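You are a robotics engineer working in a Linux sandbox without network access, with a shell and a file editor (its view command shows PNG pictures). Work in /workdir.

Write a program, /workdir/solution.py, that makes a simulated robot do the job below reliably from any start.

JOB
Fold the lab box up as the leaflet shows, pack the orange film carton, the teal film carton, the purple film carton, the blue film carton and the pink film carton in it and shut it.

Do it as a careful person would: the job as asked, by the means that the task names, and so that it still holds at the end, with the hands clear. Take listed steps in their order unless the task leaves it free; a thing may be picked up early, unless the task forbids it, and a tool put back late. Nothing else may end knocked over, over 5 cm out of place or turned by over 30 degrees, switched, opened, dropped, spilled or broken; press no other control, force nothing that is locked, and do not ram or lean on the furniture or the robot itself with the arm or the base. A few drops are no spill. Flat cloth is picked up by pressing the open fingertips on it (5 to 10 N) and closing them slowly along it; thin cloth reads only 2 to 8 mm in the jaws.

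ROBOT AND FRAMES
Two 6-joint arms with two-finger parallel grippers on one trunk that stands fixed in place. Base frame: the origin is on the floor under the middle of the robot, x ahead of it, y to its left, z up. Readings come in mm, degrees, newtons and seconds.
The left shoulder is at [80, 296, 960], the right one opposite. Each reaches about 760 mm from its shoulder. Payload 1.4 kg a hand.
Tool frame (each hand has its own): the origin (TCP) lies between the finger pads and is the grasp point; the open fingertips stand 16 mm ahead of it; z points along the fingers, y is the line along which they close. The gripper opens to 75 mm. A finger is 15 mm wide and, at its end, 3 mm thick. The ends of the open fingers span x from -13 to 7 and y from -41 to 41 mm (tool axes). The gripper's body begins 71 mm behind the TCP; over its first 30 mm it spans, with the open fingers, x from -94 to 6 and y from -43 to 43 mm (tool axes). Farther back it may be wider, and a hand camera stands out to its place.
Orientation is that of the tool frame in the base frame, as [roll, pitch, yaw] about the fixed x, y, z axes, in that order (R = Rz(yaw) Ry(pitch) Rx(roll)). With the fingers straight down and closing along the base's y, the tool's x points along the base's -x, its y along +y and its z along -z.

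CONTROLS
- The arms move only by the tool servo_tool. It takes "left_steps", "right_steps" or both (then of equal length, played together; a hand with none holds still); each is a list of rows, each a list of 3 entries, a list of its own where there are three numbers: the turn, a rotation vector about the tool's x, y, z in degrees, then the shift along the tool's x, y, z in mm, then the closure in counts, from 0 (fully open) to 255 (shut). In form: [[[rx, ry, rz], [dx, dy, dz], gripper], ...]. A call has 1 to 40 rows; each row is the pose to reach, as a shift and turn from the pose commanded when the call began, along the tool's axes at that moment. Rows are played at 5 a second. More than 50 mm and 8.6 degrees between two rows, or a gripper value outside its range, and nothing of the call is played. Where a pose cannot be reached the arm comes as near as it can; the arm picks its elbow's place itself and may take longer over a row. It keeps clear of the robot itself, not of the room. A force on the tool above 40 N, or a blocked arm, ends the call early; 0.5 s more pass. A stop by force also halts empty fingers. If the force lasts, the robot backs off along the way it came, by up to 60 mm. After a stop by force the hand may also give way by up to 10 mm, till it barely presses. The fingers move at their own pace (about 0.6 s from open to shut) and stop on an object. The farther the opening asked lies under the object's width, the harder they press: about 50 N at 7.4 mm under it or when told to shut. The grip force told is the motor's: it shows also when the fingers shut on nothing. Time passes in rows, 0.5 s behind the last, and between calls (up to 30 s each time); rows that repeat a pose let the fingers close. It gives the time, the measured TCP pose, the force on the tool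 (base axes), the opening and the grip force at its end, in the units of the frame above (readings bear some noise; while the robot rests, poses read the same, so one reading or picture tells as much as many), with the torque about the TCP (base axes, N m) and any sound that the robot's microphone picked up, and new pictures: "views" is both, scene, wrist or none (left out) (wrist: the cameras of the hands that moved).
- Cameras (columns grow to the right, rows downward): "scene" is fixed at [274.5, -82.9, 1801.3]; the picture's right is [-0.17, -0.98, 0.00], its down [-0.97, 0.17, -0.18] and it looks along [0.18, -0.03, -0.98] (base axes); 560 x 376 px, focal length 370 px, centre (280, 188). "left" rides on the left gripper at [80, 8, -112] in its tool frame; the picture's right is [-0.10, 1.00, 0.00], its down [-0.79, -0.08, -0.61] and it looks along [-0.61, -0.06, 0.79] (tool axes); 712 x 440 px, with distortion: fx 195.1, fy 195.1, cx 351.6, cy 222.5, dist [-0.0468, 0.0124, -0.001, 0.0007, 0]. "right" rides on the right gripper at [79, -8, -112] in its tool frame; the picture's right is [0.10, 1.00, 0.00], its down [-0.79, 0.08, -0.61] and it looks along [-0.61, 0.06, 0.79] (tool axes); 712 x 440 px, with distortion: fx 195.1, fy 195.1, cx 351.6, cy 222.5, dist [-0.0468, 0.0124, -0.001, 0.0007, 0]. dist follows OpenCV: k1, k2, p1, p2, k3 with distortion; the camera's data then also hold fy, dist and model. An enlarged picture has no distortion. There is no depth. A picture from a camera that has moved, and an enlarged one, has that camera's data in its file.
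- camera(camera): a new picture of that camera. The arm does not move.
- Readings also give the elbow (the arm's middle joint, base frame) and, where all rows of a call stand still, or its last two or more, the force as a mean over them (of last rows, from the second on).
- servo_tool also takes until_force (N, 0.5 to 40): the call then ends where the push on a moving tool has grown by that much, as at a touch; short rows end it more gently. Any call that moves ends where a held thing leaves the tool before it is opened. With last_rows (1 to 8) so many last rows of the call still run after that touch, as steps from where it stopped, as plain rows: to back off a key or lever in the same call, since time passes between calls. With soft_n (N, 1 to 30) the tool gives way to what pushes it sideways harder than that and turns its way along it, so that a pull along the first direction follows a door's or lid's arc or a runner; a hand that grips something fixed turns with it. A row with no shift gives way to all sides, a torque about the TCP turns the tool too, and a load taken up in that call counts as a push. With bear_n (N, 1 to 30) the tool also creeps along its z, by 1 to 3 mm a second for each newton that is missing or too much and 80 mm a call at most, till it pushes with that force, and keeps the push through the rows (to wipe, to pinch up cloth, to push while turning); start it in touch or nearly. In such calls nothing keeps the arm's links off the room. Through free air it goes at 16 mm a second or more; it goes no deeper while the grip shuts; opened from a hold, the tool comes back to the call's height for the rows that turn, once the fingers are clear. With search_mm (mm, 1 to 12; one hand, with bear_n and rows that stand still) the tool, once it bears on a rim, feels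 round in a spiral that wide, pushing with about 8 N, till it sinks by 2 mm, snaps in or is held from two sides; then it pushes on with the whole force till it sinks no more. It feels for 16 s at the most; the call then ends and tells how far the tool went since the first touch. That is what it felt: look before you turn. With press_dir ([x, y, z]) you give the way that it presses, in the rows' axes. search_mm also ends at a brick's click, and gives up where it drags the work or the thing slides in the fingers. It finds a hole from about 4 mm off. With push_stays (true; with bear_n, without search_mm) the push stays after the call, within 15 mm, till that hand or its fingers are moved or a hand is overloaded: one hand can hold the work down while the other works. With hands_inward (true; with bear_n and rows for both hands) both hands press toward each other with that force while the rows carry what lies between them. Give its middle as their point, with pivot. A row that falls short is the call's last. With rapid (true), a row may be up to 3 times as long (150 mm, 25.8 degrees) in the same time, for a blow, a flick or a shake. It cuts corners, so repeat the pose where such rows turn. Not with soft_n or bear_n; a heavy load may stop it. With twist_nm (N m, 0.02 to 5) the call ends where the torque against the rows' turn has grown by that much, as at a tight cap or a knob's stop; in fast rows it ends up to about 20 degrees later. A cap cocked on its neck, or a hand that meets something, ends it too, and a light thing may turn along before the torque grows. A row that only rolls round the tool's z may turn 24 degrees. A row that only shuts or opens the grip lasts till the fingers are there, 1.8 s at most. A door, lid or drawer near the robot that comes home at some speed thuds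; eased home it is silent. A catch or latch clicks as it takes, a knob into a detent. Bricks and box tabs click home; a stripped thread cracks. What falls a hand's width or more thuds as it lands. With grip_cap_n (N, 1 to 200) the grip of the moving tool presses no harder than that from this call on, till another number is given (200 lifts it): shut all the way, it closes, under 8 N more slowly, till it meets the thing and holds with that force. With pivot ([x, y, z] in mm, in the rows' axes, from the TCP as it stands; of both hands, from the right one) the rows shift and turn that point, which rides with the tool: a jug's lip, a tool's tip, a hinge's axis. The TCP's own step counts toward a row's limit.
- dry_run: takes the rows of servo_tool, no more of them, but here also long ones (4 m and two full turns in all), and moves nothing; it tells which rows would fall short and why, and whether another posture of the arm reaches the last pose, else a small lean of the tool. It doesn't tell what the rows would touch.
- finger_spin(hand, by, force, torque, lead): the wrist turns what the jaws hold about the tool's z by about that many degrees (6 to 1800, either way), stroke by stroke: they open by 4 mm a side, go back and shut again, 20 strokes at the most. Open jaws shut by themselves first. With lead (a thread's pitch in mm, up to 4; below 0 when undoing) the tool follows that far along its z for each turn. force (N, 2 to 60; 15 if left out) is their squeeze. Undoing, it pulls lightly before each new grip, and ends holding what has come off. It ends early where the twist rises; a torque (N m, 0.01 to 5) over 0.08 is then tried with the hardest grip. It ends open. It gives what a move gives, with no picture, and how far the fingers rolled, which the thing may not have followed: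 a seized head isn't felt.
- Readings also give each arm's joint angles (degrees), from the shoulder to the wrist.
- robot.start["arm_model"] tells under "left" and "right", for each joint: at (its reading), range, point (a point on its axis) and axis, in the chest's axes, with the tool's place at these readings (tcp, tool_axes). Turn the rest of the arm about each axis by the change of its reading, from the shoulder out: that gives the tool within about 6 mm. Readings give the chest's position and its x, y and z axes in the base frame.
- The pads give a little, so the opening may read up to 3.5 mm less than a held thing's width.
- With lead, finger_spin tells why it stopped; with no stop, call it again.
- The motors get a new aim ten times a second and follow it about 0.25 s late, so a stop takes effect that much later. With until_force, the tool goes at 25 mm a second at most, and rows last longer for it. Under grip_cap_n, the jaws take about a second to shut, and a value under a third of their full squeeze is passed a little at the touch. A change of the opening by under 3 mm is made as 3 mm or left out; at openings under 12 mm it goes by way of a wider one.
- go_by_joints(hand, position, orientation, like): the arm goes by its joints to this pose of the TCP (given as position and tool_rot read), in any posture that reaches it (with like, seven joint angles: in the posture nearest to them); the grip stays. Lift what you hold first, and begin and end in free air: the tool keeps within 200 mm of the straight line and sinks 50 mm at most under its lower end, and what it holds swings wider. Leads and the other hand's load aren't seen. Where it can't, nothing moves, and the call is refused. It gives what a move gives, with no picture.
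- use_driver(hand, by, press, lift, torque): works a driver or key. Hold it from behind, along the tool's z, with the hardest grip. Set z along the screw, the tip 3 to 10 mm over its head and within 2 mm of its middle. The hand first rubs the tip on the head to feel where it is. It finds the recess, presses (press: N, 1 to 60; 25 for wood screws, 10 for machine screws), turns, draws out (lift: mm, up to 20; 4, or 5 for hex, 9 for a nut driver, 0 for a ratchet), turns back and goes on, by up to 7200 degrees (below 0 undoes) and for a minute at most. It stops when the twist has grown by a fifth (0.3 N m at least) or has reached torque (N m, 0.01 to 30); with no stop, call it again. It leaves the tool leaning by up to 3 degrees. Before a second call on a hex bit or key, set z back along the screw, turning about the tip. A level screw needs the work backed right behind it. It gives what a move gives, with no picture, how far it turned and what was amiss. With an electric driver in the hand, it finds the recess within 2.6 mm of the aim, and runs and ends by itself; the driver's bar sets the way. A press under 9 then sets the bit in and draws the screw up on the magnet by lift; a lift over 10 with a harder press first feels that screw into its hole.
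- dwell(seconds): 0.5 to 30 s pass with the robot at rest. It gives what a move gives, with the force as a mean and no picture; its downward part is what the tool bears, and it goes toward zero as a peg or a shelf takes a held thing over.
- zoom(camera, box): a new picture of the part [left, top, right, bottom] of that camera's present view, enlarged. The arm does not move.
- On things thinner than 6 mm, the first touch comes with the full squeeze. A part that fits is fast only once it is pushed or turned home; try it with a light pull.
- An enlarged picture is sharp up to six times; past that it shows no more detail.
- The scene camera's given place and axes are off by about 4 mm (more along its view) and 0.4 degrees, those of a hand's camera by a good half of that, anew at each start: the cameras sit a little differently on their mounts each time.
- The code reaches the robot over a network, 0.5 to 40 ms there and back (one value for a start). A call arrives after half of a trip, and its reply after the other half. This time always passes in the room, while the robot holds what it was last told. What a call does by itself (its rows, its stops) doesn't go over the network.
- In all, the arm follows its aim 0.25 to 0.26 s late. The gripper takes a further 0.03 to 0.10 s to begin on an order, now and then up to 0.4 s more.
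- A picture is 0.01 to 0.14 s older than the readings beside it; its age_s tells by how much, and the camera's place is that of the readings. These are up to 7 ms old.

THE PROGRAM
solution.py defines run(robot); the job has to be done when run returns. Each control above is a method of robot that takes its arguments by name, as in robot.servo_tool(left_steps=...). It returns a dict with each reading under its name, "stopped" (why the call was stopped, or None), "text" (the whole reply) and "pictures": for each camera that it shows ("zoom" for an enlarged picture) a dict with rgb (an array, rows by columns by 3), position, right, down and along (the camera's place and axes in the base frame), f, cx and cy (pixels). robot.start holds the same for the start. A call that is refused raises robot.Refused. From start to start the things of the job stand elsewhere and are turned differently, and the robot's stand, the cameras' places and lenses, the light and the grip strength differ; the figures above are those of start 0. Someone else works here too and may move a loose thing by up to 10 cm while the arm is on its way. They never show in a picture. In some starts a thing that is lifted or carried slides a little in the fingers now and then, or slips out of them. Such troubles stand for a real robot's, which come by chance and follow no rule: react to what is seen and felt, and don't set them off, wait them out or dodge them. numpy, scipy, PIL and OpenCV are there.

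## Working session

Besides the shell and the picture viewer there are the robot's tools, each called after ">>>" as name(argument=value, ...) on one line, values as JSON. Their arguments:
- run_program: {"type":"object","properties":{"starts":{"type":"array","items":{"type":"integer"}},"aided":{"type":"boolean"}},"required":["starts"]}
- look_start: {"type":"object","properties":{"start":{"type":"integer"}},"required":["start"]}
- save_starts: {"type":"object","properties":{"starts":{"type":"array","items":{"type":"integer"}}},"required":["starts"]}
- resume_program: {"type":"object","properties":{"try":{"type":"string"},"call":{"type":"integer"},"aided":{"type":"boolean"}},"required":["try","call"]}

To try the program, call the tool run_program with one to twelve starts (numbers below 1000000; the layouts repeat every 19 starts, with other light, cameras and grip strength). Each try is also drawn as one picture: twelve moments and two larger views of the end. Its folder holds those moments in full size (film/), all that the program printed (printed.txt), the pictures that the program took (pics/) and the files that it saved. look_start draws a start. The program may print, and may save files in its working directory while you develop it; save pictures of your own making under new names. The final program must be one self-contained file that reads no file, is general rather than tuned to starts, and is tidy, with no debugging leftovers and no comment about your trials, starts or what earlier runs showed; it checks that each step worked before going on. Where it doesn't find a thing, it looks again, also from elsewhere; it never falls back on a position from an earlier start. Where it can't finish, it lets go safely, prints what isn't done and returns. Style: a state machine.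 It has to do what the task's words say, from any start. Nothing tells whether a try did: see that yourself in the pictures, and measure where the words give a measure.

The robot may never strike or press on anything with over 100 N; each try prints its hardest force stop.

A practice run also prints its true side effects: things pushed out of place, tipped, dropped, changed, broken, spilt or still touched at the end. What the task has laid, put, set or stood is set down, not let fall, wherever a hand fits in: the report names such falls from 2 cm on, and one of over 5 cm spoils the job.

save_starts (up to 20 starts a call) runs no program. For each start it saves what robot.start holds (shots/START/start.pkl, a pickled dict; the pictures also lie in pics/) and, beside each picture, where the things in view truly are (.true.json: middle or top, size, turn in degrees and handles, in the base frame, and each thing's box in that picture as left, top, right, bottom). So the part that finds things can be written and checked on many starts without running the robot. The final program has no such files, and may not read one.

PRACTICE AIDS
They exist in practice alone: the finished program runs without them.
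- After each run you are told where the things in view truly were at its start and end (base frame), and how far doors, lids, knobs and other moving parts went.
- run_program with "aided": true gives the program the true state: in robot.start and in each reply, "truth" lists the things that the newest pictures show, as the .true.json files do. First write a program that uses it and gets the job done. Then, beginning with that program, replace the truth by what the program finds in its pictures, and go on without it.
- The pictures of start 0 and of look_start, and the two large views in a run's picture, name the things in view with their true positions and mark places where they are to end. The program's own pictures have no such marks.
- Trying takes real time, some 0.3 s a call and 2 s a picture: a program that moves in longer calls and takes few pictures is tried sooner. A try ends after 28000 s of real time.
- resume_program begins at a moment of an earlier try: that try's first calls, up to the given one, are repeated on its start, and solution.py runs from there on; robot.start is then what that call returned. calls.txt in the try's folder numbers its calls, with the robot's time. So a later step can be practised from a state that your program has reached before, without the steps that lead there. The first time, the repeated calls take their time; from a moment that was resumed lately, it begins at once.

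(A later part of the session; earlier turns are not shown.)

```bash
cd /workdir && ls && ls src src/v5 tools && wc -l src/*.py && cat mk sm lg
```

```text
__pycache__
lg
mk
pics
runs
shots
sm
solution.py
src
start0
tools
view
src:
a_geom.py
b_model.py
c_picture.py
d_tips.py
dev0.py
dev1.py
e1.py
e2.py
e3.py
e4.py
e5.py
e6.py
e7.py
e8.py
e_fit.py
f_motion.py
g_sight.py
h_cartons.py
k_fold.py
m_pack.py
old
s1.py
v1
v2
v3
v4
v5
x1.py
x2.py
x3.py
x4.py
z_job.py

src/v5:
a_geom.py
b_model.py
c_picture.py
d_tips.py
e_fit.py
f_motion.py
g_sight.py
h_cartons.py
k_fold.py
m_pack.py
z_job.py

tools:
bare.py
boxx.py
cal.py
cam.py
camfit.py
camstat.py
camstat2.py
cf.py
clicks.py
colfit.py
dry.py
ed.py
env.py
errfit.py
final_check.py
fr.py
free.py
glob_fit.py
grid2.py
hand.py
handrect.py
kinfit.py
lay2.py
layouts.py
lidcmp.py
lidstat.py
lidstat2.py
loosestat.py
mont.py
ov.py
pics.py
plot.py
pm.py
pnp0.py
rect.py
replay.py
rimstat.py
s1.py
shots.py
shutstats.py
slides.py
sweep.py
t1.py
t2.py
t3.py
t4.py
t5.py
t6.py
tm.py
tv.py
wrap.py
   157 src/a_geom.py
   126 src/b_model.py
    41 src/c_picture.py
    34 src/d_tips.py
   121 src/dev0.py
    48 src/dev1.py
     6 src/e1.py
    22 src/e2.py
    13 src/e3.py
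    26 src/e4.py
    18 src/e5.py
     4 src/e6.py
    12 src/e7.py
    19 src/e8.py
   163 src/e_fit.py
   203 src/f_motion.py
   198 src/g_sight.py
    96 src/h_cartons.py
   415 src/k_fold.py
   369 src/m_pack.py
    16 src/s1.py
   268 src/x1.py
     4 src/x2.py
     9 src/x3.py
    21 src/x4.py
   281 src/z_job.py
  2690 total
#!/bin/bash
# ./mk 'STOP="x";FROM="074_start5@100"' [extra.py]
cd /workdir; cat src/[a-z]_*.py src/dev0.py src/dev1.py > solution.py; echo "$1" >> solution.py; [ -n "$2" ] && cat src/$2.py >> solution.py; python3 -m py_compile solution.py
#!/usr/bin/env python3
# ./sm [NNN] : very short summary
import sys,glob,re,os,collections
os.chdir('/workdir');n=sys.argv[1] if len(sys.argv)>1 else sorted(os.listdir('runs'))[-1][:3]
for d in sorted(glob.glob('runs/%s*'%n)):
    o=[];c=collections.Counter();stroke=0
    def flush():
        o.extend('%s%s'%(k,'x%d'%v if v>1 else '') for k,v in c.items());c.clear()
    for l in open(d+'/log.txt'):
        w=l.split()
        if not w: continue
        last=w[-1].split('>')[-1] if w[-1].split('>')[-1] not in('persist','travel','wait','set_jaws') or '>' not in w[-1] else '>'.join(w[-1].split('>')[-2:]).replace('>persist','')
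        if w[0]=='#': flush();o.append('#%s@%s'%(w[1].replace('fold_','').split('_')[0],w[2]))
        elif w[0]=='TROUBLE': flush();o.append('TROUBLE@%s(%s %s)'%(w[1],'' if 'stopped' in l else ' '.join(w[2:-1])[:32],last))
        elif w[0]=='CRASH': o.append(l)
        elif w[0]=='END': flush();a=dict(zip(w[3::2],w[4::2]));o.append('END@%s %s'%(w[1],' '.join(k+a[k] for k in('lid','rim') if k in a)))
        elif w[0]=='TEXT':
            k='F'+re.search(r'at (\d+) N',l)[1] if 'passed its limit' in l else 'BLOCK' if 'blocked' in l else 'MEET' if 'would meet' in l else 'reach' if 'out of reach' in l else 'LEFT' if 'left the tool' in l else ''.join(w[3:-1])[:14]
            if not(k=='LEFT' and last=='stroke'): c[k+':'+last]+=1
        elif w[0]=='look':
            if 'NO' in w: c['NO']+=1
            for k,a,b in re.findall(r'(\w+) (-?\d+)/(-?\d+)',l):
                if abs(int(a)-int(b))>9 and not(k[-1]=='E' and int(b)<0) and k not in('flap',): c['~'+k]+=1
        elif w[0] in('pick','drag'): c[w[0]]+=1
        elif w[0]=='put': c['put'+w[2][0]]+=1
        elif w[:2]==['->','no']: c['no']+=1
    s=' '.join(o);print(d[5:].replace('start',''),s if len(s)<900 else s[:600]+' … '+s[-280:])
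#!/usr/bin/env python3
# ./lg [NNN|NNN_startK] [maxchars] [from-state]
import sys,glob,re,os,collections
os.chdir('/workdir');n=sys.argv[1] if len(sys.argv)>1 and sys.argv[1]!='.' else sorted(os.listdir('runs'))[-1][:3]
cap=int(sys.argv[2]) if len(sys.argv)>2 else 1100
for d in sorted(glob.glob('runs/%s*'%n)):
    if '_' in n and not d.endswith(n): continue
    if not os.path.exists(d+'/log.txt'): print('==',d,'no log');continue
    o='';cnt=collections.Counter();on=len(sys.argv)<4;seen=collections.Counter()
    for l in open(d+'/log.txt'):
        l=re.sub(r'\s+',' ',l.strip()).replace('[ ','[');m=re.match(r'look \d+ . (0\.9\d|1\.00) \d+ ([A-Za-z].*)',l)
        if l.startswith('#'):
            if cnt: o+=' {'+', '.join('%s x%d'%kv for kv in cnt.items())+'}'
            cnt.clear();seen.clear()
            on=on or sys.argv[3] in l
        if not on: cnt.clear();continue
        l=l.replace('go>','').replace('the held thing left the tool; CPM','LEFT').replace('stopped in row','row')
        l=l.replace('; the commanded pose is now the measured one','').replace('; CPM','').replace('(the readings are from after the stop)','').replace('the force on the tool passed its limit','FORCE').replace(' hand)',')')
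        if l.startswith('TROUBLE') and 'row' in l: o+=' TROUBLE';continue
        if l.startswith('TIGHT'): cnt['TIGHT '+'/'.join(re.findall(r"'(\w+)'",l))+' '+l.split()[-1].split('>')[-1]]+=1
        elif 'out of reach' in l and l.startswith('TEXT'): cnt[('MEET ' if 'meet' in l else 'reach ')+l.split()[-1].split('>')[-1]]+=1
        elif m:
            bad=[x for x in re.findall(r'(\w+) (-?\d+)/(-?\d+|\?)',m[2]) if x[2]!='?' and abs(int(x[1])-int(x[2]))>5]
            o+=' '+(m[2] if bad or cap>3000 else '.')+(';' if bad or cap>3000 else '')
        elif re.match('(lay|ear) ',l): o+=' >'+l.split()[2]
        elif l.startswith('pick'): o+=' '+l.replace('cost ','c').replace(' 740','').replace('pick ','')+';'
        elif l.startswith('#'): o+='\n'+re.sub(r' t=\d+','',l)
        else:
            k=l.split()[0];seen[k]+=1
            if k=='look' and seen[k]>3 and cap<=3000: cnt['look']+=1
            else: o+=(' ' if l.startswith('->') else '\n')+l
    if cnt: o+=' {'+', '.join('%s x%d'%kv for kv in cnt.items())+'}'
    if len(o)>cap: o=o[:cap*2//5]+' …… '+o[-cap*3//5:]
    print('== '+d[5:]+o)
```

```bash
cd /workdir && cat src/k_fold.py
```

```text
# ---------------------------------------------------------------- folding

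OVER_LID = 190   # a height at which the hands pass over the raised lid
LIFTED = 30      # the angle from which a fingertip fits under a panel


class PanelGrip:
    """A hand that straddles a flat panel: the inner fingertip by its crease, the outer one at its edge.
    The frame stands on the table under the crease, with x towards the edge. A lean is towards -x."""

    PRESS = 25

    def __init__(self, rig, hand, frame, length, yaw):
        self.rig, self.hand, self.frame, self.length, self.yaw = rig, hand, frame, length, yaw
        self.arm, self.x = rig.arms[hand], -8.0

    def aim(self, lean, opening, press=0, up=0, width=None):
        at = (0, np.sign(self.yaw) * ((width or opening) / 2 + 1.5), TIP[2])
        return Aim(self.frame, (self.x, 0, CARD + up), rot("y", -lean) @ rot("z", self.yaw),
                   opening, at, (0, 0, -press))

    def move(self, *aims, **options):
        self.rig.move(self.hand, *aims, **options)

    def stroke(self, angle):
        """Pinch the panel, which rests at `angle`, and roll over the inner tip: the outer one lifts the edge."""
        span, lean = self.length * np.cos(np.radians(angle + 6)), -3 if angle < 5 else -1.5
        wide, opening = span + 16, span + 1
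        self.rig.travel(self.hand, self.aim(-3, wide, up=self.length))
        self.move(self.aim(-3, wide, up=8), self.aim(-3, wide, 4, up=-2), self.aim(-3, wide, 10),
                  self.aim(lean, wide, self.PRESS), pace=7)
        self.x = -6.0
        try:
            self.rig.persist(self.hand, [self.aim(lean, opening + gap, self.PRESS) for gap in (10.5, 7, 3.5, 0, 0)])
            if self.arm.grip < (9 if angle < 7 else 20):
                opening -= 3.2
                self.rig.persist(self.hand, [self.aim(lean + 1, opening, self.PRESS)] * 2)
            for lean, seconds in ((15, 3), (24, 7)) if angle < 7 else ((22, 3), (35, 8)):
                self.move(self.aim(lean, opening, self.PRESS, width=span), pace=2.4)
                self.rig.wait(seconds)
            self.move(self.aim(lean, opening + 5, 6))
        except Trouble:
            lean = np.degrees(np.arcsin((inverse(self.frame) @ self.arm.pose)[0, 2]))
        self.move(self.aim(lean, span + 12), self.aim(lean, wide, up=12), self.aim(0, wide, up=12))


def about(angle, below, above):
    return angle - below, angle + above


class Folder:
    """The moves that fold the box. Places are in the box's frame."""

    # For each hand: where it looks from, as place, lean and yaw.
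    VIEWS = {"left": {"tray": ((0, 100, 90), 15, -90), "near side": ((-50, 70, 85), 20, -15),
                      "far side": ((75, 90, 85), 15, -95),
                      "front": ((40, 150, 80), 30, 0), "inner": ((40, 160, 80), 30, 0), "lid": ((0, 20, 110), 25, -40),
                      "flap": ((-35, 138, 60), 50, 0)},
             "right": {"tray": ((0, -100, 90), 15, -90), "near side": ((-50, -70, 85), 20, -15),
                       "far side": ((60, -90, 85), 15, -95),
                       "near wing": ((-45, -240, 80), 25, -15), "far wing": ((65, -230, 85), 20, -95),
                       "flap": ((30, -290, 70), 35, 0)}}
    # For each panel that is lifted off the table: its length, the place along the crease and the hand's yaw.
    FLAT = {"side": (47.7, 0, -90), "wing": (39.1, -212, 90), "flap": (39.1, -10, 0), "inner": (45.2, -12, 0)}
    # For each panel that is laid over: the place along the crease, the hand's lean, yaw and pitch, and its last push.
    LAYING = {"far side": (-15, 20, 65, 0, 13), "near side": (-33, 24, -90, -2, 9), "flap": (-10, 20, 0, 0, 4),
              "near wing": (-212, 20, 62, 0, 6), "far wing": (-212, 20, 50, 0, 6)}

    def __init__(self, rig, sight):
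        self.rig, self.sight, self.lid_bent = rig, sight, False

    def angle(self, name):
        return self.sight.angles[name]

    def aim(self, hand, place, lean=0, yaw=0, opening=0, at=TIP, force=(0, 0, 0), pitch=0):
        return Aim(self.sight.box, place, tilt(hand, lean, yaw, pitch), opening, at, force)

    def crease(self, name, along):
        _, point, axis, _ = PANELS[name]
        outward = np.degrees(np.arctan2(axis[0], -axis[1]))
        return self.sight.box @ pose(rot("z", outward), (*(point + along * np.abs(axis)), 0)), outward

    def inspect(self, hand, view, loose=None, moved=3.0):
        """Look at the box; if that fails, again from farther off."""
        place, lean, yaw = self.VIEWS[hand][view]
        for up, turn in ((0, 0), (40, 25), (90, 0)):
            self.rig.travel(hand, self.aim(hand, np.add(place, (0, 0, up)), lean, yaw + turn))
            if self.sight.look(hand, loose, moved):
                return
        raise Trouble("the box is not to be seen")

    def hold(self, hand, place, lean, yaw, force=20):
        """Pin the box to the table with shut fingers."""
        def above(up, press=0):
            return self.aim(hand, np.add(place, (0, 0, up)), lean, yaw, force=(0, 0, -press))

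        self.rig.travel(hand, above(70))
        self.sight.look(hand)
        self.rig.move(hand, above(70), above(12), pace=15)
        self.rig.move(hand, above(-2, 4), above(0, force), above(0, force), pace=6)

    def slide(self, x, y, tolerance=7):
        """Slide the blank over the table under two fingertips. Returns False if it no longer lay where it had been."""
        rig, goal, along = self.rig, on_table(x, y), {"left": 95, "right": -115}

        def finger(hand, s, up=0, press=0, pull=0):
            spot = (np.clip(330 - apply(start, (0, along[hand], 0))[0], 10, 75), along[hand], 1 + up)
            way = unit(apply(goal, spot) - apply(start, spot) + 1e-6)
            return Aim(np.eye(4), apply(blend(start, goal, s), spot) + 3 * s * way, tilt(hand, 20, -70), 0,
                       force=pull * way - (0, 0, press))

        for _ in range(10):
            start = self.sight.box
            if np.abs((start - goal)[:2, 3]).max() < tolerance and abs(yaw_of(start)) < tolerance / 1.6:
                return True
            for hand in sorted(HANDS, key=lambda hand: abs(rig.arms[hand].pose[1, 3] - start[1, 3])):
                rig.travel(hand, finger(hand, 0, 60))
            self.sight.look("left")
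            if np.linalg.norm((self.sight.box - start)[:2, 3]) > 15:
                return False
            rig.move_together({hand: [finger(hand, 0, 12), finger(hand, 0, 0, 6),
                                      *[finger(hand, s, 0, 7, 4) for s in (0, 0.25, 0.5, 0.75, 1, 1)],
                                      finger(hand, 1, 0, 6), finger(hand, 1, 30)] for hand in HANDS}, pace=6)
            self.sight.state[PLACE] = x, y, 0
            rig.rest("right")
            self.inspect("left", "front", moved=25)
        raise Trouble("the blank does not slide")

    def carry(self, x, y):
        """Move the tray by its front wall."""
        def grip(frame, z, opening):
            return Aim(frame, (0, 73, z), np.eye(3), opening)

        goal = on_table(x, y)
        self.rig.rest("right")
        for _ in range(4):
            self.inspect("left", "front", moved=6)
            box = self.sight.box
            if np.linalg.norm((box - goal)[:2, 3]) < 9 and abs(yaw_of(box)) < 3:
                return
            self.rig.travel("left", grip(box, 70, 35))
            self.rig.move("left", grip(box, 15, 35), *[grip(box, 15, 0)] * 7, pace=12, grip_cap_n=18)
            self.rig.move("left", grip(box, 17, 0), grip(goal, 17, 0), grip(goal, 15, 0), pace=8)
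            self.sight.state[PLACE] = x, y, 0
            self.rig.set_jaws("left", 35, grip_cap_n=200)
        raise Trouble("the tray could not be moved")

    def lift(self, hand, name, least=LIFTED):
        """Work a flat panel up, stroke by stroke, till a fingertip fits under it."""
        length, along, yaw = self.FLAT[name.split()[-1]]
        for _ in range(8):
            if self.angle(name) > least:
                return
            frame, outward = self.crease(name, along)
            PanelGrip(self.rig, hand, frame, length, wrap(yaw - outward)).stroke(max(self.angle(name), 0))
            self.inspect(hand, name, {name: (0, self.angle(name) + 30)})
        raise Trouble(f"the {name} does not come up")

    def lay_over(self, name, top):
        """Get the right hand under a lifted panel and lay it over to `top` degrees for a while."""
        length, (along, *posture, press) = self.FLAT[name.split()[-1]][0], self.LAYING[name]
        frame, outward = self.crease(name, along)
        turn = rot("z", -outward) @ tilt("right", *posture)

        def low(x, z, push=0):
            return Aim(frame, (x, 0, z), turn, 0, force=(-push, 0, 0))

        def on(angle, push=0, up=0):
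            place = rot("y", -angle) @ (length - 10, 0, -1.5) + (4 * np.sin(np.radians(angle)), 0, 1.5 + up)
            return Aim(frame, place, turn, 0, force=rot("y", -angle) @ (0, 0, push))

        edge = length * np.cos(np.radians(min(self.angle(name), 80)))
        self.rig.travel("right", low(edge + 20, 60))
        way_in = [low(edge + 20, 8), low(edge + 6, 8, 2), low(length * 0.55, 16, 4)]
        if self.angle(name) > 60:   # the finger meets an upright panel nearer its edge, with more leverage
            way_in, press = [on(50)], press / 2
        way_over = [on(angle, np.interp(angle, (110, 140), (3, press))) for angle in np.linspace(80, top, 14)]
        try:
            self.rig.move("right", *way_in, *way_over, pace=5)
            self.rig.wait(12)
            self.rig.move("right", on(top - 10), on(top * 0.75), on(top * 0.6, up=3), on(top * 0.45, up=3),
                          on(top * 0.3, up=15), pace=8)
        finally:
            self.inspect("right", name,
                         {name: (self.angle(name) - 10, 115), **{ear: (-45, 4) for ear in carried_by(name)[1:]}})

    def set_crease(self, name, least, top, bend):
        """A crease keeps about two thirds of its fold: bend(name, top) ever farther till it rests at `least`."""
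        for _ in range(4):
            before = self.angle(name)
            if before >= least:
                return
            bend(name, top)
            if self.angle(name) > least - 30:
                top += np.clip((least + 3 - self.angle(name)) / 0.65, 5, 18)
            if least - 6 < self.angle(name) < before + 1:
                return
        if self.angle(name) < least - 6:
            raise Trouble(f"the {name} springs back to {self.angle(name):.0f} degrees")

    def swing_ear(self, name, top):
        """Push an ear round to `top` degrees for a while."""
        side, hand = PANELS[name][0], "left" if "front" in name else "right"
        spot = np.sign(PANELS[name][3][0]) * (110, EAR_Y + 38)

        def on(angle, push=0, up=0):
            ear = panel_poses({side: self.angle(side), name: angle})[name]
            return self.aim(hand, apply(ear, (*spot, 0)) + (0, 0, up), 15, 65, 0, TIP_EDGE, ear[:3, 2] * push)

        first = self.angle(name) - 45
        self.rig.travel(hand, on(first, up=45))
        try:
            self.rig.move(hand, *[on(angle, max(angle, 0) / 60 * (angle > first))
                                  for angle in np.linspace(first, top, 14)], pace=12)
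            self.rig.wait(9)
            self.rig.move(hand, *[on(angle) for angle in np.linspace(top, 40, 8)], pace=15)
        finally:
            self.inspect(hand, "tray", {side: about(self.angle(side), 24, 12), name: (first + 35, 116)})

    def nudge_side(self, name, top):
        """Push a side that has sagged outward a little past upright."""
        def at(x, z=36):
            return self.aim("left", (np.sign(PANELS[name][1][0]) * x, 30, z), 25, 70)

        pushed = at(SIDE_X + 3 - 36 * np.tan(np.radians(min(top, 120) - 90)))
        self.rig.travel("left", at(115, 70))
        self.rig.move("left", at(115), pushed, pushed, at(105), pace=7)
        self.inspect("left", "tray", {name: (60, 105)})

    def roll_front(self):
        """Raise the front wall, fold its inner half over the ears and clasp the two lightly.
        The hand ends tipped aside, which leaves room for the other one."""
        def rolling(y, z, lean, opening, inward, down):
            return self.aim("left", (-55, y, z), lean, 0, opening, (0, -opening / 2, 16), (0, -inward, -down),
                            pitch=np.interp(lean, (0, 28), (24, 5)))

        from_flat = [(192, 2, 45, 0, 0, 1), (165, 2, 45, 0, 1, 1), (146, 35, 45, 0, 1, -1), (124, 66, 35, 0, 2, -1),
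                     (84, 80, 28, 42, 2, 0), (58, 71, 28, 42, 2, 4)]
        z = 54 + 46 * np.sin(np.radians(self.angle("front")))   # at which the lower finger passes under the rim
        sprung_back = [(108, z, 55, 74, 0, 0), (66, z, 55, 74, 1, 0), (38, 93, 50, 74, 2, 0), (44, 76, 36, 54, 2, 2)]
        way = np.array((from_flat if self.angle("front") < 20 else sprung_back) + [
            (47, 54, 24, 42, 0, 8), (46, 36, 12, 40, -1, 8), (50, 24, 0, 32, -2, 6), (58, 24, 0, 22, 0, 4)], float)
        self.rig.travel("left", rolling(*way[0] + (0, 28, 0, 0, 0, -way[0, 5])))
        self.sight.expect({"front": 45, "rim": 30, "inner": 72}, 10)
        for a, b in zip(way, way[1:]):
            count = int(max(np.linalg.norm((b - a)[:2]) / 6, abs(b - a)[3] / 4, 1))
            self.rig.persist("left", [rolling(*point) for point in np.linspace(a, b, count + 1)])
        self.rig.persist("left", [rolling(71, 27, 0, 0, 0, 0)] * 7, grip_cap_n=14)

    def press_tabs(self, clicks):
        """Press on the rim with the right hand till the tabs are heard, which makes more than so many clicks.
        The left one squeezes the wall, which brings the tabs over their slots, and lets go, so that they can sink."""
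        def over(y, z, lean=56, down=0):
            return Aim(self.sight.box, (50, y, z), rot("z", 13) @ tilt("right", lean, 20),
                       0, (-8, -3.5, 16), (0, 0, -down))

        def clasp(opening, cap):
            self.rig.persist("left", [Aim.of(clasping, opening)] * 8, grip_cap_n=cap)

        box, clasping = self.sight.box, self.rig.arms["left"].aim.pose
        self.rig.persist("right", [Aim.of(self.rig.arms["right"].aim.pose, 0),
                                   self.aim("right", (10, -65, 70), 36, -70),
                                   over(-30, 90, 45), over(20, 85)], pace=15)
        self.sight.expect({"front": 90, "rim": 45, "inner": 130, "far front ear": 90, "near front ear": 90})
        if not self.sight.look("right") or distance(self.sight.box, box) > 20:
            self.sight.expect({"front": 0, "rim": 0, "inner": 20}, 5)
            raise Trouble("the box has slid off")
        self.sight.expect({"front": 45, "rim": 30, "inner": 72}, 10)
        for y, lean in ((84, 63), (88, 65), (78, 65), (92, 65), (82, 66)):
            self.rig.persist("right", [over(y, 75), over(y, 62), over(y, 53, down=2), *[over(y, 53, lean, 24)] * 5],
                             pace=6)
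            for _ in range(3):
                clasp(14, 200)
                if self.rig.clicks > clicks:
                    break
                clasp(0, 22)
            self.rig.persist("right", [over(y, 53), over(y, 80)], pace=6)
            if self.rig.clicks > clicks:
                break
        self.rig.persist("right", [over(-30, 100, 45), self.aim("right", (10, -65, 70), 36, -70)], pace=15)
        self.rig.persist("right", [self.aim("right", (-4, -50, z), 33, -90, force=(0, 0, -press))
                                   for z, press in ((60, 0), (1, 0), (3, 15))], pace=8)
        self.rig.persist("left", [Aim.of(self.rig.arms["left"].pose, 50)] * 8, grip_cap_n=200)

    def press_rim(self):
        """Press the tabs fully home, and keep them there till the rim's creases have set."""
        with suppress(Trouble):   # a push that is stopped for its force has been hard enough
            self.hold("left", (0, 60, 46), 45, 0, 33)
            self.rig.wait(20)

    def behind(self, y, z, lean, opening=0, push=0):
        """The right hand behind the box, with its lower fingertip at y and z."""
        return self.aim("right", (0, y, z), lean, 0, opening, (0, -opening / 2, 16), (0, push, 0))

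    def see_open_lid(self, most=48):
        self.rig.rest("right", OVER_LID)
        self.sight.expect({"floor": 0}, 0.05)
        self.inspect("left", "lid", {"back": (0, 60), "lid": (0, most)}, moved=6)

    def stand_back_wall(self):
        """Lift the lid by its flap, run the fingertips down its outside and hold the back wall upright for a while."""
        way = [(-312, 10, 39), (-282, 10, 39), (-266, 68, 50), (-232, 118, 55), (-182, 136, 55), (-140, 100, 55),
               (-110, 52, 55), (-96, 28, 55, 0, 2), (-82, 30, 55, 0, 4)]
        self.hold("left", (35, 15, CARD), 38, -45, 28)
        self.rig.travel("right", self.behind(-320, 60, 39), OVER_LID)
        self.rig.move("right", *[self.behind(*point) for point in way], pace=6)
        self.rig.wait(10)
        self.rig.move("right", self.behind(-100, 28, 55), self.behind(-160, 25, 55), pace=6)
        self.rig.move("right", self.behind(-275, 45, 55), self.behind(-325, 100, 55), pace=12)

    def rock(self, first, last, press=0):
        """The left hand's aims on the lid's inside while back wall and lid go from one pair of angles to another."""
        places = [apply(panel_poses({"back": back, "lid": lid})["lid"], (0, -150, CARD))
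                  for back, lid in np.linspace(first, last, 8)]
        return [self.aim("left", place, 35, -20, force=(0, 0, -press)) for place in places]

    def rock_back(self):
        """Pin the lid to the table. The back wall stays folded, so the tray rises."""
        way = self.rock((self.angle("back") + 20, self.angle("lid")), (0, 0))
        self.rig.travel("left", way[0])
        self.rig.move("left", *way, *self.rock((0, 0), (0, 0), 20), pace=5)
        self.sight.expect({"back": 0, "lid": 0}, 0.5)
        self.inspect("right", "flap", {"floor": (10, 45)}, moved=8)

    def rock_forward(self):
        self.rig.rest("right")
        self.rig.move("left", *self.rock((0, 0), (65, 10)), pace=5)

    def on_lid(self, back, lid, lean, opening, push=0, pull=0, off=0):
        """The right hand with its upper fingertip on the lid; the lower one backs the back wall up."""
        panel = panel_poses({"back": back, "lid": lid})["lid"]
        return self.aim("right", apply(panel, (0, -184.3, -1 - off)), lean, 0, opening, (0, opening / 2 + 1.5, 16),
                        panel[:3, :3] @ (0, -pull, push))

    def see_lid(self, **ranges):
        """The lid's angle, as it would be on an upright back wall."""
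        self.sight.expect({"back": 88})
        if not self.sight.look("left", ranges):
            raise Trouble("the lid is not to be seen")
        return self.angle("back") + self.angle("lid") - 90

    def swing_lid(self):
        """Swing the lid up and over. Returns the push that keeps it ajar. Once its crease has been bent,
        the back wall has to be pushed up first, or the wings jam on the ears."""
        self.rig.travel("right", self.aim("right", (0, -310, 100), 50), OVER_LID)
        if self.lid_bent:
            posture, push, first = self.behind, 1.5, self.behind(-160, 25, 55)
            way = np.array([(-135, 22, 55, 0, 0), (-100, 30, 55, 0, 2), (-79, 40, 52, 0, 3), (-79, 39, 50, 74, 2)])
        else:
            posture, push, first = self.on_lid, 5, self.on_lid(self.angle("back"), self.angle("lid"), 55, 0, off=15)
            way = np.array([(55, 8, 55, 0, 0, 0), (80, 18, 50, 40, 1, 0), (90, 30, 45, 74, 2, 1),
                            (90, 45, 42, 74, 4, 2)])
        self.rig.move("right", self.aim("right", (0, -275, 55), 55), first, pace=15)
        self.rig.move("right", *[posture(*point) for a, b in zip(way, way[1:]) for point in np.linspace(a, b, 9)],
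                      self.on_lid(90, 60, 39, 74, push, 1), pace=4)
        self.lid_bent = True
        return push

    def bring_lid_over(self):
        """Leave the lid ajar under the right hand. Returns the lid angle at which that hand aims."""
        if self.lid_bent:
            self.sight.expect({"back": 45, "lid": 45, "flap": 60}, 10)
        self.hold("left", (0, 68, 49), 45, 0, 18)
        aimed, push = 60, self.swing_lid()
        self.rig.move("left", self.aim("left", (0, 68, 49), 45), self.aim("left", (0, 72, 62), 45),
                      self.aim("left", (0, 115, 75), 35), pace=10)
        self.rig.travel("left", self.aim("left", *self.VIEWS["left"]["flap"]), 60)
        for _ in range(3):
            missing = 66 - self.see_lid(lid=(30, 85), flap=(55, 75))
            if missing > 22:
                raise Trouble("the lid is stuck")
            if missing < 4:
                break
            aimed += min(0.8 * missing, 8)
            self.rig.move("right", self.on_lid(90, aimed, 39, 74, push, 1), pace=4)
        return aimed

    def tuck_flap(self, aimed):
        """Bend the flap in with a fingertip and lower the lid till the flap is behind the front wall.
        Returns False if the flap is seen outside it."""
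        def tip(y, z):
            return self.aim("left", (0, y, z), 25, 0, 50, (0, 25, 16))

        def on_flap(lid, flap, push=0):
            panel = panel_poses({"back": 90, "lid": lid, "flap": flap})["flap"]
            return self.aim("left", apply(panel, (0, -290, -2)), 25, 0, 50, (0, 25, 16), panel[:3, 2] * push)

        self.rig.move("right", self.on_lid(90, aimed, 39, 74), pace=4)
        lid = self.see_lid(lid=(45, 96), flap=(55, 95))
        if lid > 73:
            return True
        self.rig.move("left", tip(150, 95), tip(120, 125))
        self.rig.move("left", on_flap(lid, 20), on_flap(lid, 45), on_flap(lid, 70), on_flap(lid, 90, 2),
                      on_flap(lid, 115, 4), pace=3)
        for goal in (80, 82, 84, 86):
            self.rig.move_together({"left": [on_flap(goal, 115, 4)],
                                    "right": [self.on_lid(90, aimed + goal - lid, 38, 74, 4, 1)]}, pace=3)
            if self.see_lid(lid=(66, 90), flap=(100, 120)) > 76:
                break
        self.rig.move("left", tip(66, 58), tip(100, 80), self.aim("left", *self.VIEWS["left"]["flap"]), pace=6)
        return self.see_lid(lid=(60, 96), flap=(40, 100)) > 75 and self.angle("flap") > 74

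    def press_lid(self):
        self.rig.move("right", self.on_lid(90, 90, 28, 74, 7), pace=3)
        self.rig.wait(10)
        self.rig.move("right", self.on_lid(90, 90, 28, 74), self.on_lid(90, 90, 20, 74, off=10),
                      self.on_lid(90, 90, 20, 74, off=80), pace=5)

    def unhook_flap(self):
        """Run a fingertip up the front wall. If the flap hangs over it, the lid then springs open."""
        self.rig.travel("left", self.aim("left", (0, 125, 40), 55))
        self.rig.move("left", *[self.aim("left", (0, y, z), 55) for y, z in ((115, 18), (81, 18), (78, 64), (110, 80))],
                      pace=5)
```

```bash
cd /workdir && cat src/z_job.py && diff src/v5/k_fold.py src/k_fold.py | head -150
```

```text
# ---------------------------------------------------------------- the job, as a state machine

BLANK_AT, TRAY_AT, LID_AT, FAR_WING_AT, PACK_AT = (346, 45), (390, 40), (364, 100), (325, 100), (345, 20)
# Where the box and the hands come lower than a carton's top while the box is folded, as x and y ranges.
WORK_AREAS = (((150, 510), (-265, 230)), ((150, 530), (-110, 130)), ((150, 565), (-80, 60)),
              ((230, 420), (230, 360)), ((150, 300), (-380, 0)))
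# The left hand's places and turns for close views of the blank.
CLOSE_VIEWS = (((390, 70, 830), (0, -75)), ((350, 170, 850), (40, 0)),
               ((340, 110, 860), (15, 60)), ((330, 110, 880), (0, -20, 30)))
OPEN_BOX = {"floor": 0, "back": 33, "lid": 9, "flap": 62}   # the creases that are not square while it is packed


class Job:
    """Each state does one step, checks it and names the next state. After trouble it is entered anew."""

    def __init__(self, robot):
        self.rig = Rig(robot)
        self.sight = Sight(self.rig)
        self.folder, self.packer = Folder(self.rig, self.sight), Packer(self.rig, self.sight)

    def run(self, state="survey"):
        troubles, reason = 0, "it took too many steps"
        for _ in range(90):
            try:
                state, troubles = getattr(self, state)(), 0
            except Trouble as trouble:
                troubles, reason = troubles + 1, trouble
                self.withdraw()
            if state == "done":
                print("The box is folded, packed and shut.")
                return
            if troubles == 4:
                break
        self.withdraw()
        print(f"Not done: '{state.replace('_', ' ')}' and all that follows it, because {reason}.")

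    def withdraw(self):
        """Put down what is held, let go of the box and take both hands away."""
        with suppress(Trouble):
            self.packer.unload()
        for hand in sorted(HANDS, key=lambda hand: -self.rig.arms[hand].aim.force[2]):
            arm = self.rig.arms[hand]
            for _ in range(3):
                with suppress(Trouble):
                    self.rig.move(hand, *[Aim.of(arm.pose, arm.opening + 14 * (arm.grip > 3 and arm.opening > 1))] * 4,
                                  grip_cap_n=200)
                    self.rig.rest(hand, self.packer.clear_height())
                    break

    def survey(self):
        """Find the blank and the cartons, and learn each arm's errors from views of the blank."""
        rig, sight, views = self.rig, self.sight, []
        for hand in HANDS:
            rig.jump(hand, pose(DOWN, (300, 300 * SIDE[hand], 980)))
        for hand in HANDS:
            overview, *others = self.packer.survey_aims(hand)
            for aim in (overview, *others):
                rig.travel(hand, aim)
                if sight.look(hand, moved=0, turned_by=180):
                    views.append(sight.last)
                    break
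            else:
                raise Trouble("the blank is not to be seen")
            self.measure_mount(hand)
            closer = [Aim(np.eye(4), np.multiply(place, (1, SIDE[hand], 1)), tilt(hand, *turn), WIDEST)
                      for place, turn in CLOSE_VIEWS]
            for aim in closer + others:
                rig.travel(hand, aim)
                if sight.look(hand, moved=0):
                    views.append(sight.last)
            rig.rest(hand)
        views = [(view, sight.redone(view, state)) for view, state in views]
        self.packer.search([(view.picture, view.camera(state)) for view, state in views])
        self.packer.table = TableMap(views, panel_corners(sight.state),
                                     [corners_of(*item) for item in self.packer.cartons.items()])
        return "clear_space"

    def measure_mount(self, hand):
        """Find the camera's place on the hand from its view of the fingertips over the card."""
        arm, found = self.rig.arms[hand], []
        for along in ((90, 60, 20) if hand == "left" else (-190, -150, -60)):
            x, y, _ = apply(self.sight.box, (20, along, 0))
            T = Aim(np.eye(4), (max(x - 45, 290), y, TABLE + 65), np.eye(3), WIDEST).pose
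            self.rig.travel(hand, Aim.of(arm.raised(T, 0), WIDEST), 60)
            picture = Picture(self.rig.call("zoom", camera=hand, box=[275, 155, 430, 250])["pictures"]["zoom"])
            mount = mount_from_fingertips(picture, arm.mount, WIDEST)
            if mount is not None and np.linalg.norm(mount - arm.mount) < 10:
                found.append(mount)
        if found:
            arm.mount = np.median(found, axis=0)

    def spot(self, place, hand):
        """A place for the box, shifted for a hand that works close to the robot's body and is not where it reads."""
        return place[0] + 0.7 * self.sight.state[OFFSET[hand]][6], place[1]

    def blank_on_its_way(self):
        steps = np.repeat([self.sight.state], 8, axis=0)
        steps[:, PLACE] = np.linspace(self.sight.state[PLACE], (*BLANK_AT, 0), 8)
        return footprint([np.vstack(panel_corners(state)) for state in steps])

    def clear_space(self):
        """Move the cartons that lie where the box is to be folded, and those that it would put out of reach.
        A carton for which its hand finds no room is laid in the middle, for the other hand."""
        packer, open_box = self.packer, self.sight.state.copy()
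        open_box[PLACE], open_box[ANGLES] = (*PACK_AT, 0), [OPEN_BOX.get(name, 90) for name in PANELS]
        barred = footprint([list(product(*area)) for area in WORK_AREAS]) | widened(self.blank_on_its_way(), 10)
        middle = footprint([list(product((300, 450), (-80, 80)))])
        packer.search()
        in_the_way = [name for name, T in packer.cartons.items() if (footprint([corners_of(name, T)]) & barred).any()]
        awkward = [name for name, T in packer.cartons.items() if not packer.handy(name, open_box)(T)]
        aside = widened(barred, 8)
        if (any(packer.move(name, cells, open_box) for cells in (aside, ~middle) for name in in_the_way)
                or any(packer.move(name, aside, open_box) for name in awkward)
                or any(packer.drag(name) for name in awkward + in_the_way)):
            return "clear_space"
        if in_the_way:
            packer.lost.update(in_the_way)
            raise Trouble("there is no room to fold the box")
        return "place_blank"

    def place_blank(self):
        return "fold_sides" if self.folder.slide(*BLANK_AT) else "clear_space"

    def fold_sides(self):
        """Each side in turn is slid to where the hands get at it, worked up off the table and creased."""
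        folder = self.folder
        for name, place, pinned in (("far side", BLANK_AT, (-8, 50, CARD)),
                                    ("near side", self.spot(TRAY_AT, "left"), (25, 58, CARD))):
            flat = folder.angle(name) <= LIFTED
            if folder.angle(name) > 78:
                continue
            if folder.slide(*place, tolerance=7 if flat else 12):
                self.rig.rest("right")
                if flat:
                    folder.lift("left", name)
                else:
                    folder.hold("left", pinned, 36, -90, 25)
                    folder.set_crease(name, 81, 156, folder.lay_over)
            return "fold_sides"
        return "fold_ears" if folder.slide(*self.spot(TRAY_AT, "left"), tolerance=10) else "fold_sides"

    def fold_ears(self):
        folder = self.folder
        for hand, holder, end in (("right", "left", "back"), ("left", "right", "front")):
            self.rig.rest(hand)
            folder.hold(holder, (-4, 50 * SIDE[holder], CARD), 33, -90)
            for name, top in ((f"far {end} ear", 130), (f"near {end} ear", 138)):
                folder.set_crease(name, 78, top, folder.swing_ear)
        for name in ("far side", "near side"):
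            folder.set_crease(name, 82, 106, folder.nudge_side)
        return "roll_front_wall"

    def roll_front_wall(self):
        """The right hand still pins the box down, unless a stop has ended that."""
        folder, loose = self.folder, {"front": (10, 96)}
        flat = folder.angle("front") < 20
        folder.inspect("left", "front", None if flat else loose)
        folder.lift("left", "inner", 11)
        if not self.rig.arms["right"].aim.force.any():
            if flat:
                folder.slide(*self.spot(TRAY_AT, "left"), tolerance=15)
            folder.hold("right", (-4, -50, CARD), 33, -90)
            folder.inspect("left", "front")
        clicks = self.rig.clicks
        folder.roll_front()
        folder.press_tabs(clicks)
        if self.rig.clicks > clicks:
            self.sight.expect({"rim": 88, "inner": 92})
        folder.inspect("left", "front", loose)
        if folder.angle("front") < 82:
            raise Trouble("the tabs do not hold")
        self.sight.locked = {"front": 88.5, "rim": 88, "inner": 91, "far side": 89.5, "near side": 89.5,
                             "far front ear": 90, "near front ear": 90}
        return "seat_tabs"

    def seat_tabs(self):
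        self.rig.rest("left")
        self.rig.rest("right")
        self.folder.press_rim()
        return "square_back_ears"

    def square_back_ears(self):
        """The sides are firm now. The back wall can rise only if the ears are out of its way."""
        folder, ears = self.folder, ("far back ear", "near back ear")
        folder.hold("left", (0, 68, 49), 45, 0, 18)
        folder.inspect("right", "tray", {name: about(folder.angle(name), 20, 20) for name in ears})
        for name, top in zip(ears, (133, 142)):
            folder.set_crease(name, 86, top, folder.swing_ear)
        return "lift_edges"

    def lift_edges(self):
        """While the lid still lies flat, work the edges of its wings and flap off the table."""
        folder = self.folder
        for place, names in ((FAR_WING_AT, ["far wing"]), (LID_AT, ["near wing", "flap"])):
            if any(folder.angle(name) <= LIFTED for name in names):
                folder.carry(*self.spot(place, "right"))
                self.rig.rest("left")
                folder.inspect("right", "flap")
                for name in names:
                    folder.lift("right", name)
        return "raise_back_wall"

    def raise_back_wall(self):
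        folder = self.folder
        folder.stand_back_wall()
        folder.see_open_lid()
        if folder.angle("back") < 25:
            raise Trouble("the back wall does not stay up")
        return "fold_flap_and_near_wing"

    def fold_on_lid(self, *panels):
        """With the box rocked onto its lid, fold panels: name, least angle at rest and first angle to bend to."""
        self.folder.rock_back()
        for panel in panels:
            self.folder.set_crease(*panel, self.folder.lay_over)
        self.folder.rock_forward()

    def fold_flap_and_near_wing(self):
        self.folder.see_open_lid()
        self.fold_on_lid(("flap", 58, 119), ("near wing", 86, 149))
        return "fold_far_wing"

    def fold_far_wing(self):
        self.folder.see_open_lid(most=15)
        self.folder.carry(*self.spot(FAR_WING_AT, "right"))
        self.fold_on_lid(("far wing", 91, 155))
        return "place_box"

    def place_box(self):
        self.folder.see_open_lid(most=15)
        self.folder.carry(*PACK_AT)
        return "pack"

    def pack(self):
        """Pack one carton, the long ones first; or else lay it, or a neighbour, where it can be packed from."""
        packer = self.packer
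        packer.search()
        left = [name for name in CARTONS if name not in packer.packed]
        if not left:
            return "shut"
        due = [name for name in left if CARTONS[name][0] == CARTONS[left[0]][0]]
        near = [name for name in left
                if any(distance(packer.cartons[name], packer.cartons[other]) < 130 for other in due)]
        barred = widened(footprint(panel_corners(self.sight.state)), 30)
        if (any(packer.pack(name) for name in due) or any(packer.drag(name) for name in due)
                or any(packer.move(name, barred, self.sight.state) for name in sorted(near, key=packer.handled.count))):
            return "pack"
        packer.lost.update(left)
        raise Trouble("a carton is out of reach")

    def shut(self):
        self.rig.rest("right", OVER_LID)
        aimed = self.folder.bring_lid_over()
        if not any(self.folder.tuck_flap(aimed) for _ in range(3)):
            raise Trouble("the flap does not go in")
        self.folder.press_lid()
        return "check_lid"

    def check_lid(self):
        folder = self.folder
        self.rig.rest("right", OVER_LID)
        self.rig.travel("left", folder.aim("left", *folder.VIEWS["left"]["flap"]))
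        self.sight.expect({"flap": 55})
        lid = folder.see_lid(back=(34, 88), lid=(35, 98))
        if lid > 72:
            lid = folder.see_lid(lid=(70, 98), flap=(45, 85))
        self.rig.rest("left")
        if lid > 88.5:
            return "done"
        if lid < 72:
            return "shut"
        self.rig.travel("right", folder.on_lid(90, 90, 20, 74, off=60), OVER_LID)
        folder.press_lid()
        folder.unhook_flap()
        raise Trouble("the lid does not stay shut")


def run(robot):
    Job(robot).run()
293,299c293,295
<     def bend_back_wall(self, name, top):
<         """Pinch the near wing, lift the lid by it and stand the back wall up for a while."""
<         def wing(back, lid, opening, up=0, push=0):
<             frame = self.sight.box @ panel_poses({"back": back, "lid": lid - back})["lid"]
<             x = -76 - 25 * np.cos(np.radians(self.angle("near wing"))) * (up > 0)
<             return Aim(frame, (x, -185, 15 + up), tilt("right", 48, -90), opening,
<                        force=rot("x", lid - back) @ (0, 0, push))
---
>     def behind(self, y, z, lean, opening=0, push=0):
>         """The right hand behind the box, with its lower fingertip at y and z."""
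>         return self.aim("right", (0, y, z), lean, 0, opening, (0, -opening / 2, 16), (0, push, 0))
301c297,305
<         back, lid = self.angle(name), self.angle(name) + self.angle("lid")
---
>     def see_open_lid(self, most=48):
>         self.rig.rest("right", OVER_LID)
>         self.sight.expect({"floor": 0}, 0.05)
>         self.inspect("left", "lid", {"back": (0, 60), "lid": (0, most)}, moved=6)
> 
>     def stand_back_wall(self):
>         """Lift the lid by its flap, run the fingertips down its outside and hold the back wall upright for a while."""
>         way = [(-312, 10, 39), (-282, 10, 39), (-266, 68, 50), (-232, 118, 55), (-182, 136, 55), (-140, 100, 55),
>                (-110, 52, 55), (-96, 28, 55, 0, 2), (-82, 30, 55, 0, 4)]
303,309c307,308
<         self.rig.travel("right", wing(back, lid, 40, up=55))
<         self.rig.move("right", wing(back, lid, 40, up=15), wing(back, lid, 40), *[wing(back, lid, 0)] * 5, pace=10)
<         if not 1 < self.rig.arms["right"].opening < 8:
<             raise Trouble("the wing was missed")
<         self.rig.move("right", *[wing(back, angle, 0) for angle in np.linspace(lid, 60, 7)], pace=8)
<         self.rig.move("right", *[wing(angle, 60, 0, push=5) for angle in np.linspace(back, min(top, 100), 7)[1:]],
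<                       pace=5)
---
>         self.rig.travel("right", self.behind(-320, 60, 39), OVER_LID)
>         self.rig.move("right", *[self.behind(*point) for point in way], pace=6)
311,318c310,329
<         self.rig.move("right", wing(70, 60, 0), wing(45, 60, 0), pace=6)
<         self.rig.rest("left")
<         self.rig.move("right", *[wing(45, 60, 24)] * 3, wing(45, 60, 24, up=40), pace=10)
<         self.rig.move("right", Aim.of(shift(-35, 0, 0) @ self.rig.arms["right"].aim.pose, 24),
<                       self.aim("right", (-110, -230, 160), 10, -60))
<         self.rig.rest("right", OVER_LID)
<         self.sight.expect({"lid": 0}, 1)
<         self.inspect("left", "lid", {name: (0, 42)})
---
>         self.rig.move("right", self.behind(-100, 28, 55), self.behind(-160, 25, 55), pace=6)
>         self.rig.move("right", self.behind(-275, 45, 55), self.behind(-325, 100, 55), pace=12)
> 
>     def rock(self, first, last, press=0):
>         """The left hand's aims on the lid's inside while back wall and lid go from one pair of angles to another."""
>         places = [apply(panel_poses({"back": back, "lid": lid})["lid"], (0, -150, CARD))
>                   for back, lid in np.linspace(first, last, 8)]
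>         return [self.aim("left", place, 35, -20, force=(0, 0, -press)) for place in places]
> 
>     def rock_back(self):
>         """Pin the lid to the table. The back wall stays folded, so the tray rises."""
>         way = self.rock((self.angle("back") + 20, self.angle("lid")), (0, 0))
>         self.rig.travel("left", way[0])
>         self.rig.move("left", *way, *self.rock((0, 0), (0, 0), 20), pace=5)
>         self.sight.expect({"back": 0, "lid": 0}, 0.5)
>         self.inspect("right", "flap", {"floor": (10, 45)}, moved=8)
> 
>     def rock_forward(self):
>         self.rig.rest("right")
>         self.rig.move("left", *self.rock((0, 0), (65, 10)), pace=5)
336,338d346
<         def behind(y, z, lean, opening, push):
<             return self.aim("right", (0, y, z), lean, 0, opening, (0, -opening / 2, 16), (0, push, 0))
< 
341c349
<             posture, push, first = behind, 1.5, behind(-160, 25, 55, 0, 0)
---
>             posture, push, first = self.behind, 1.5, self.behind(-160, 25, 55)
344c352
<             posture, push, first = self.on_lid, 5, self.on_lid(self.angle("back"), 0, 55, 0, off=15)
---
>             posture, push, first = self.on_lid, 5, self.on_lid(self.angle("back"), self.angle("lid"), 55, 0, off=15)
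```

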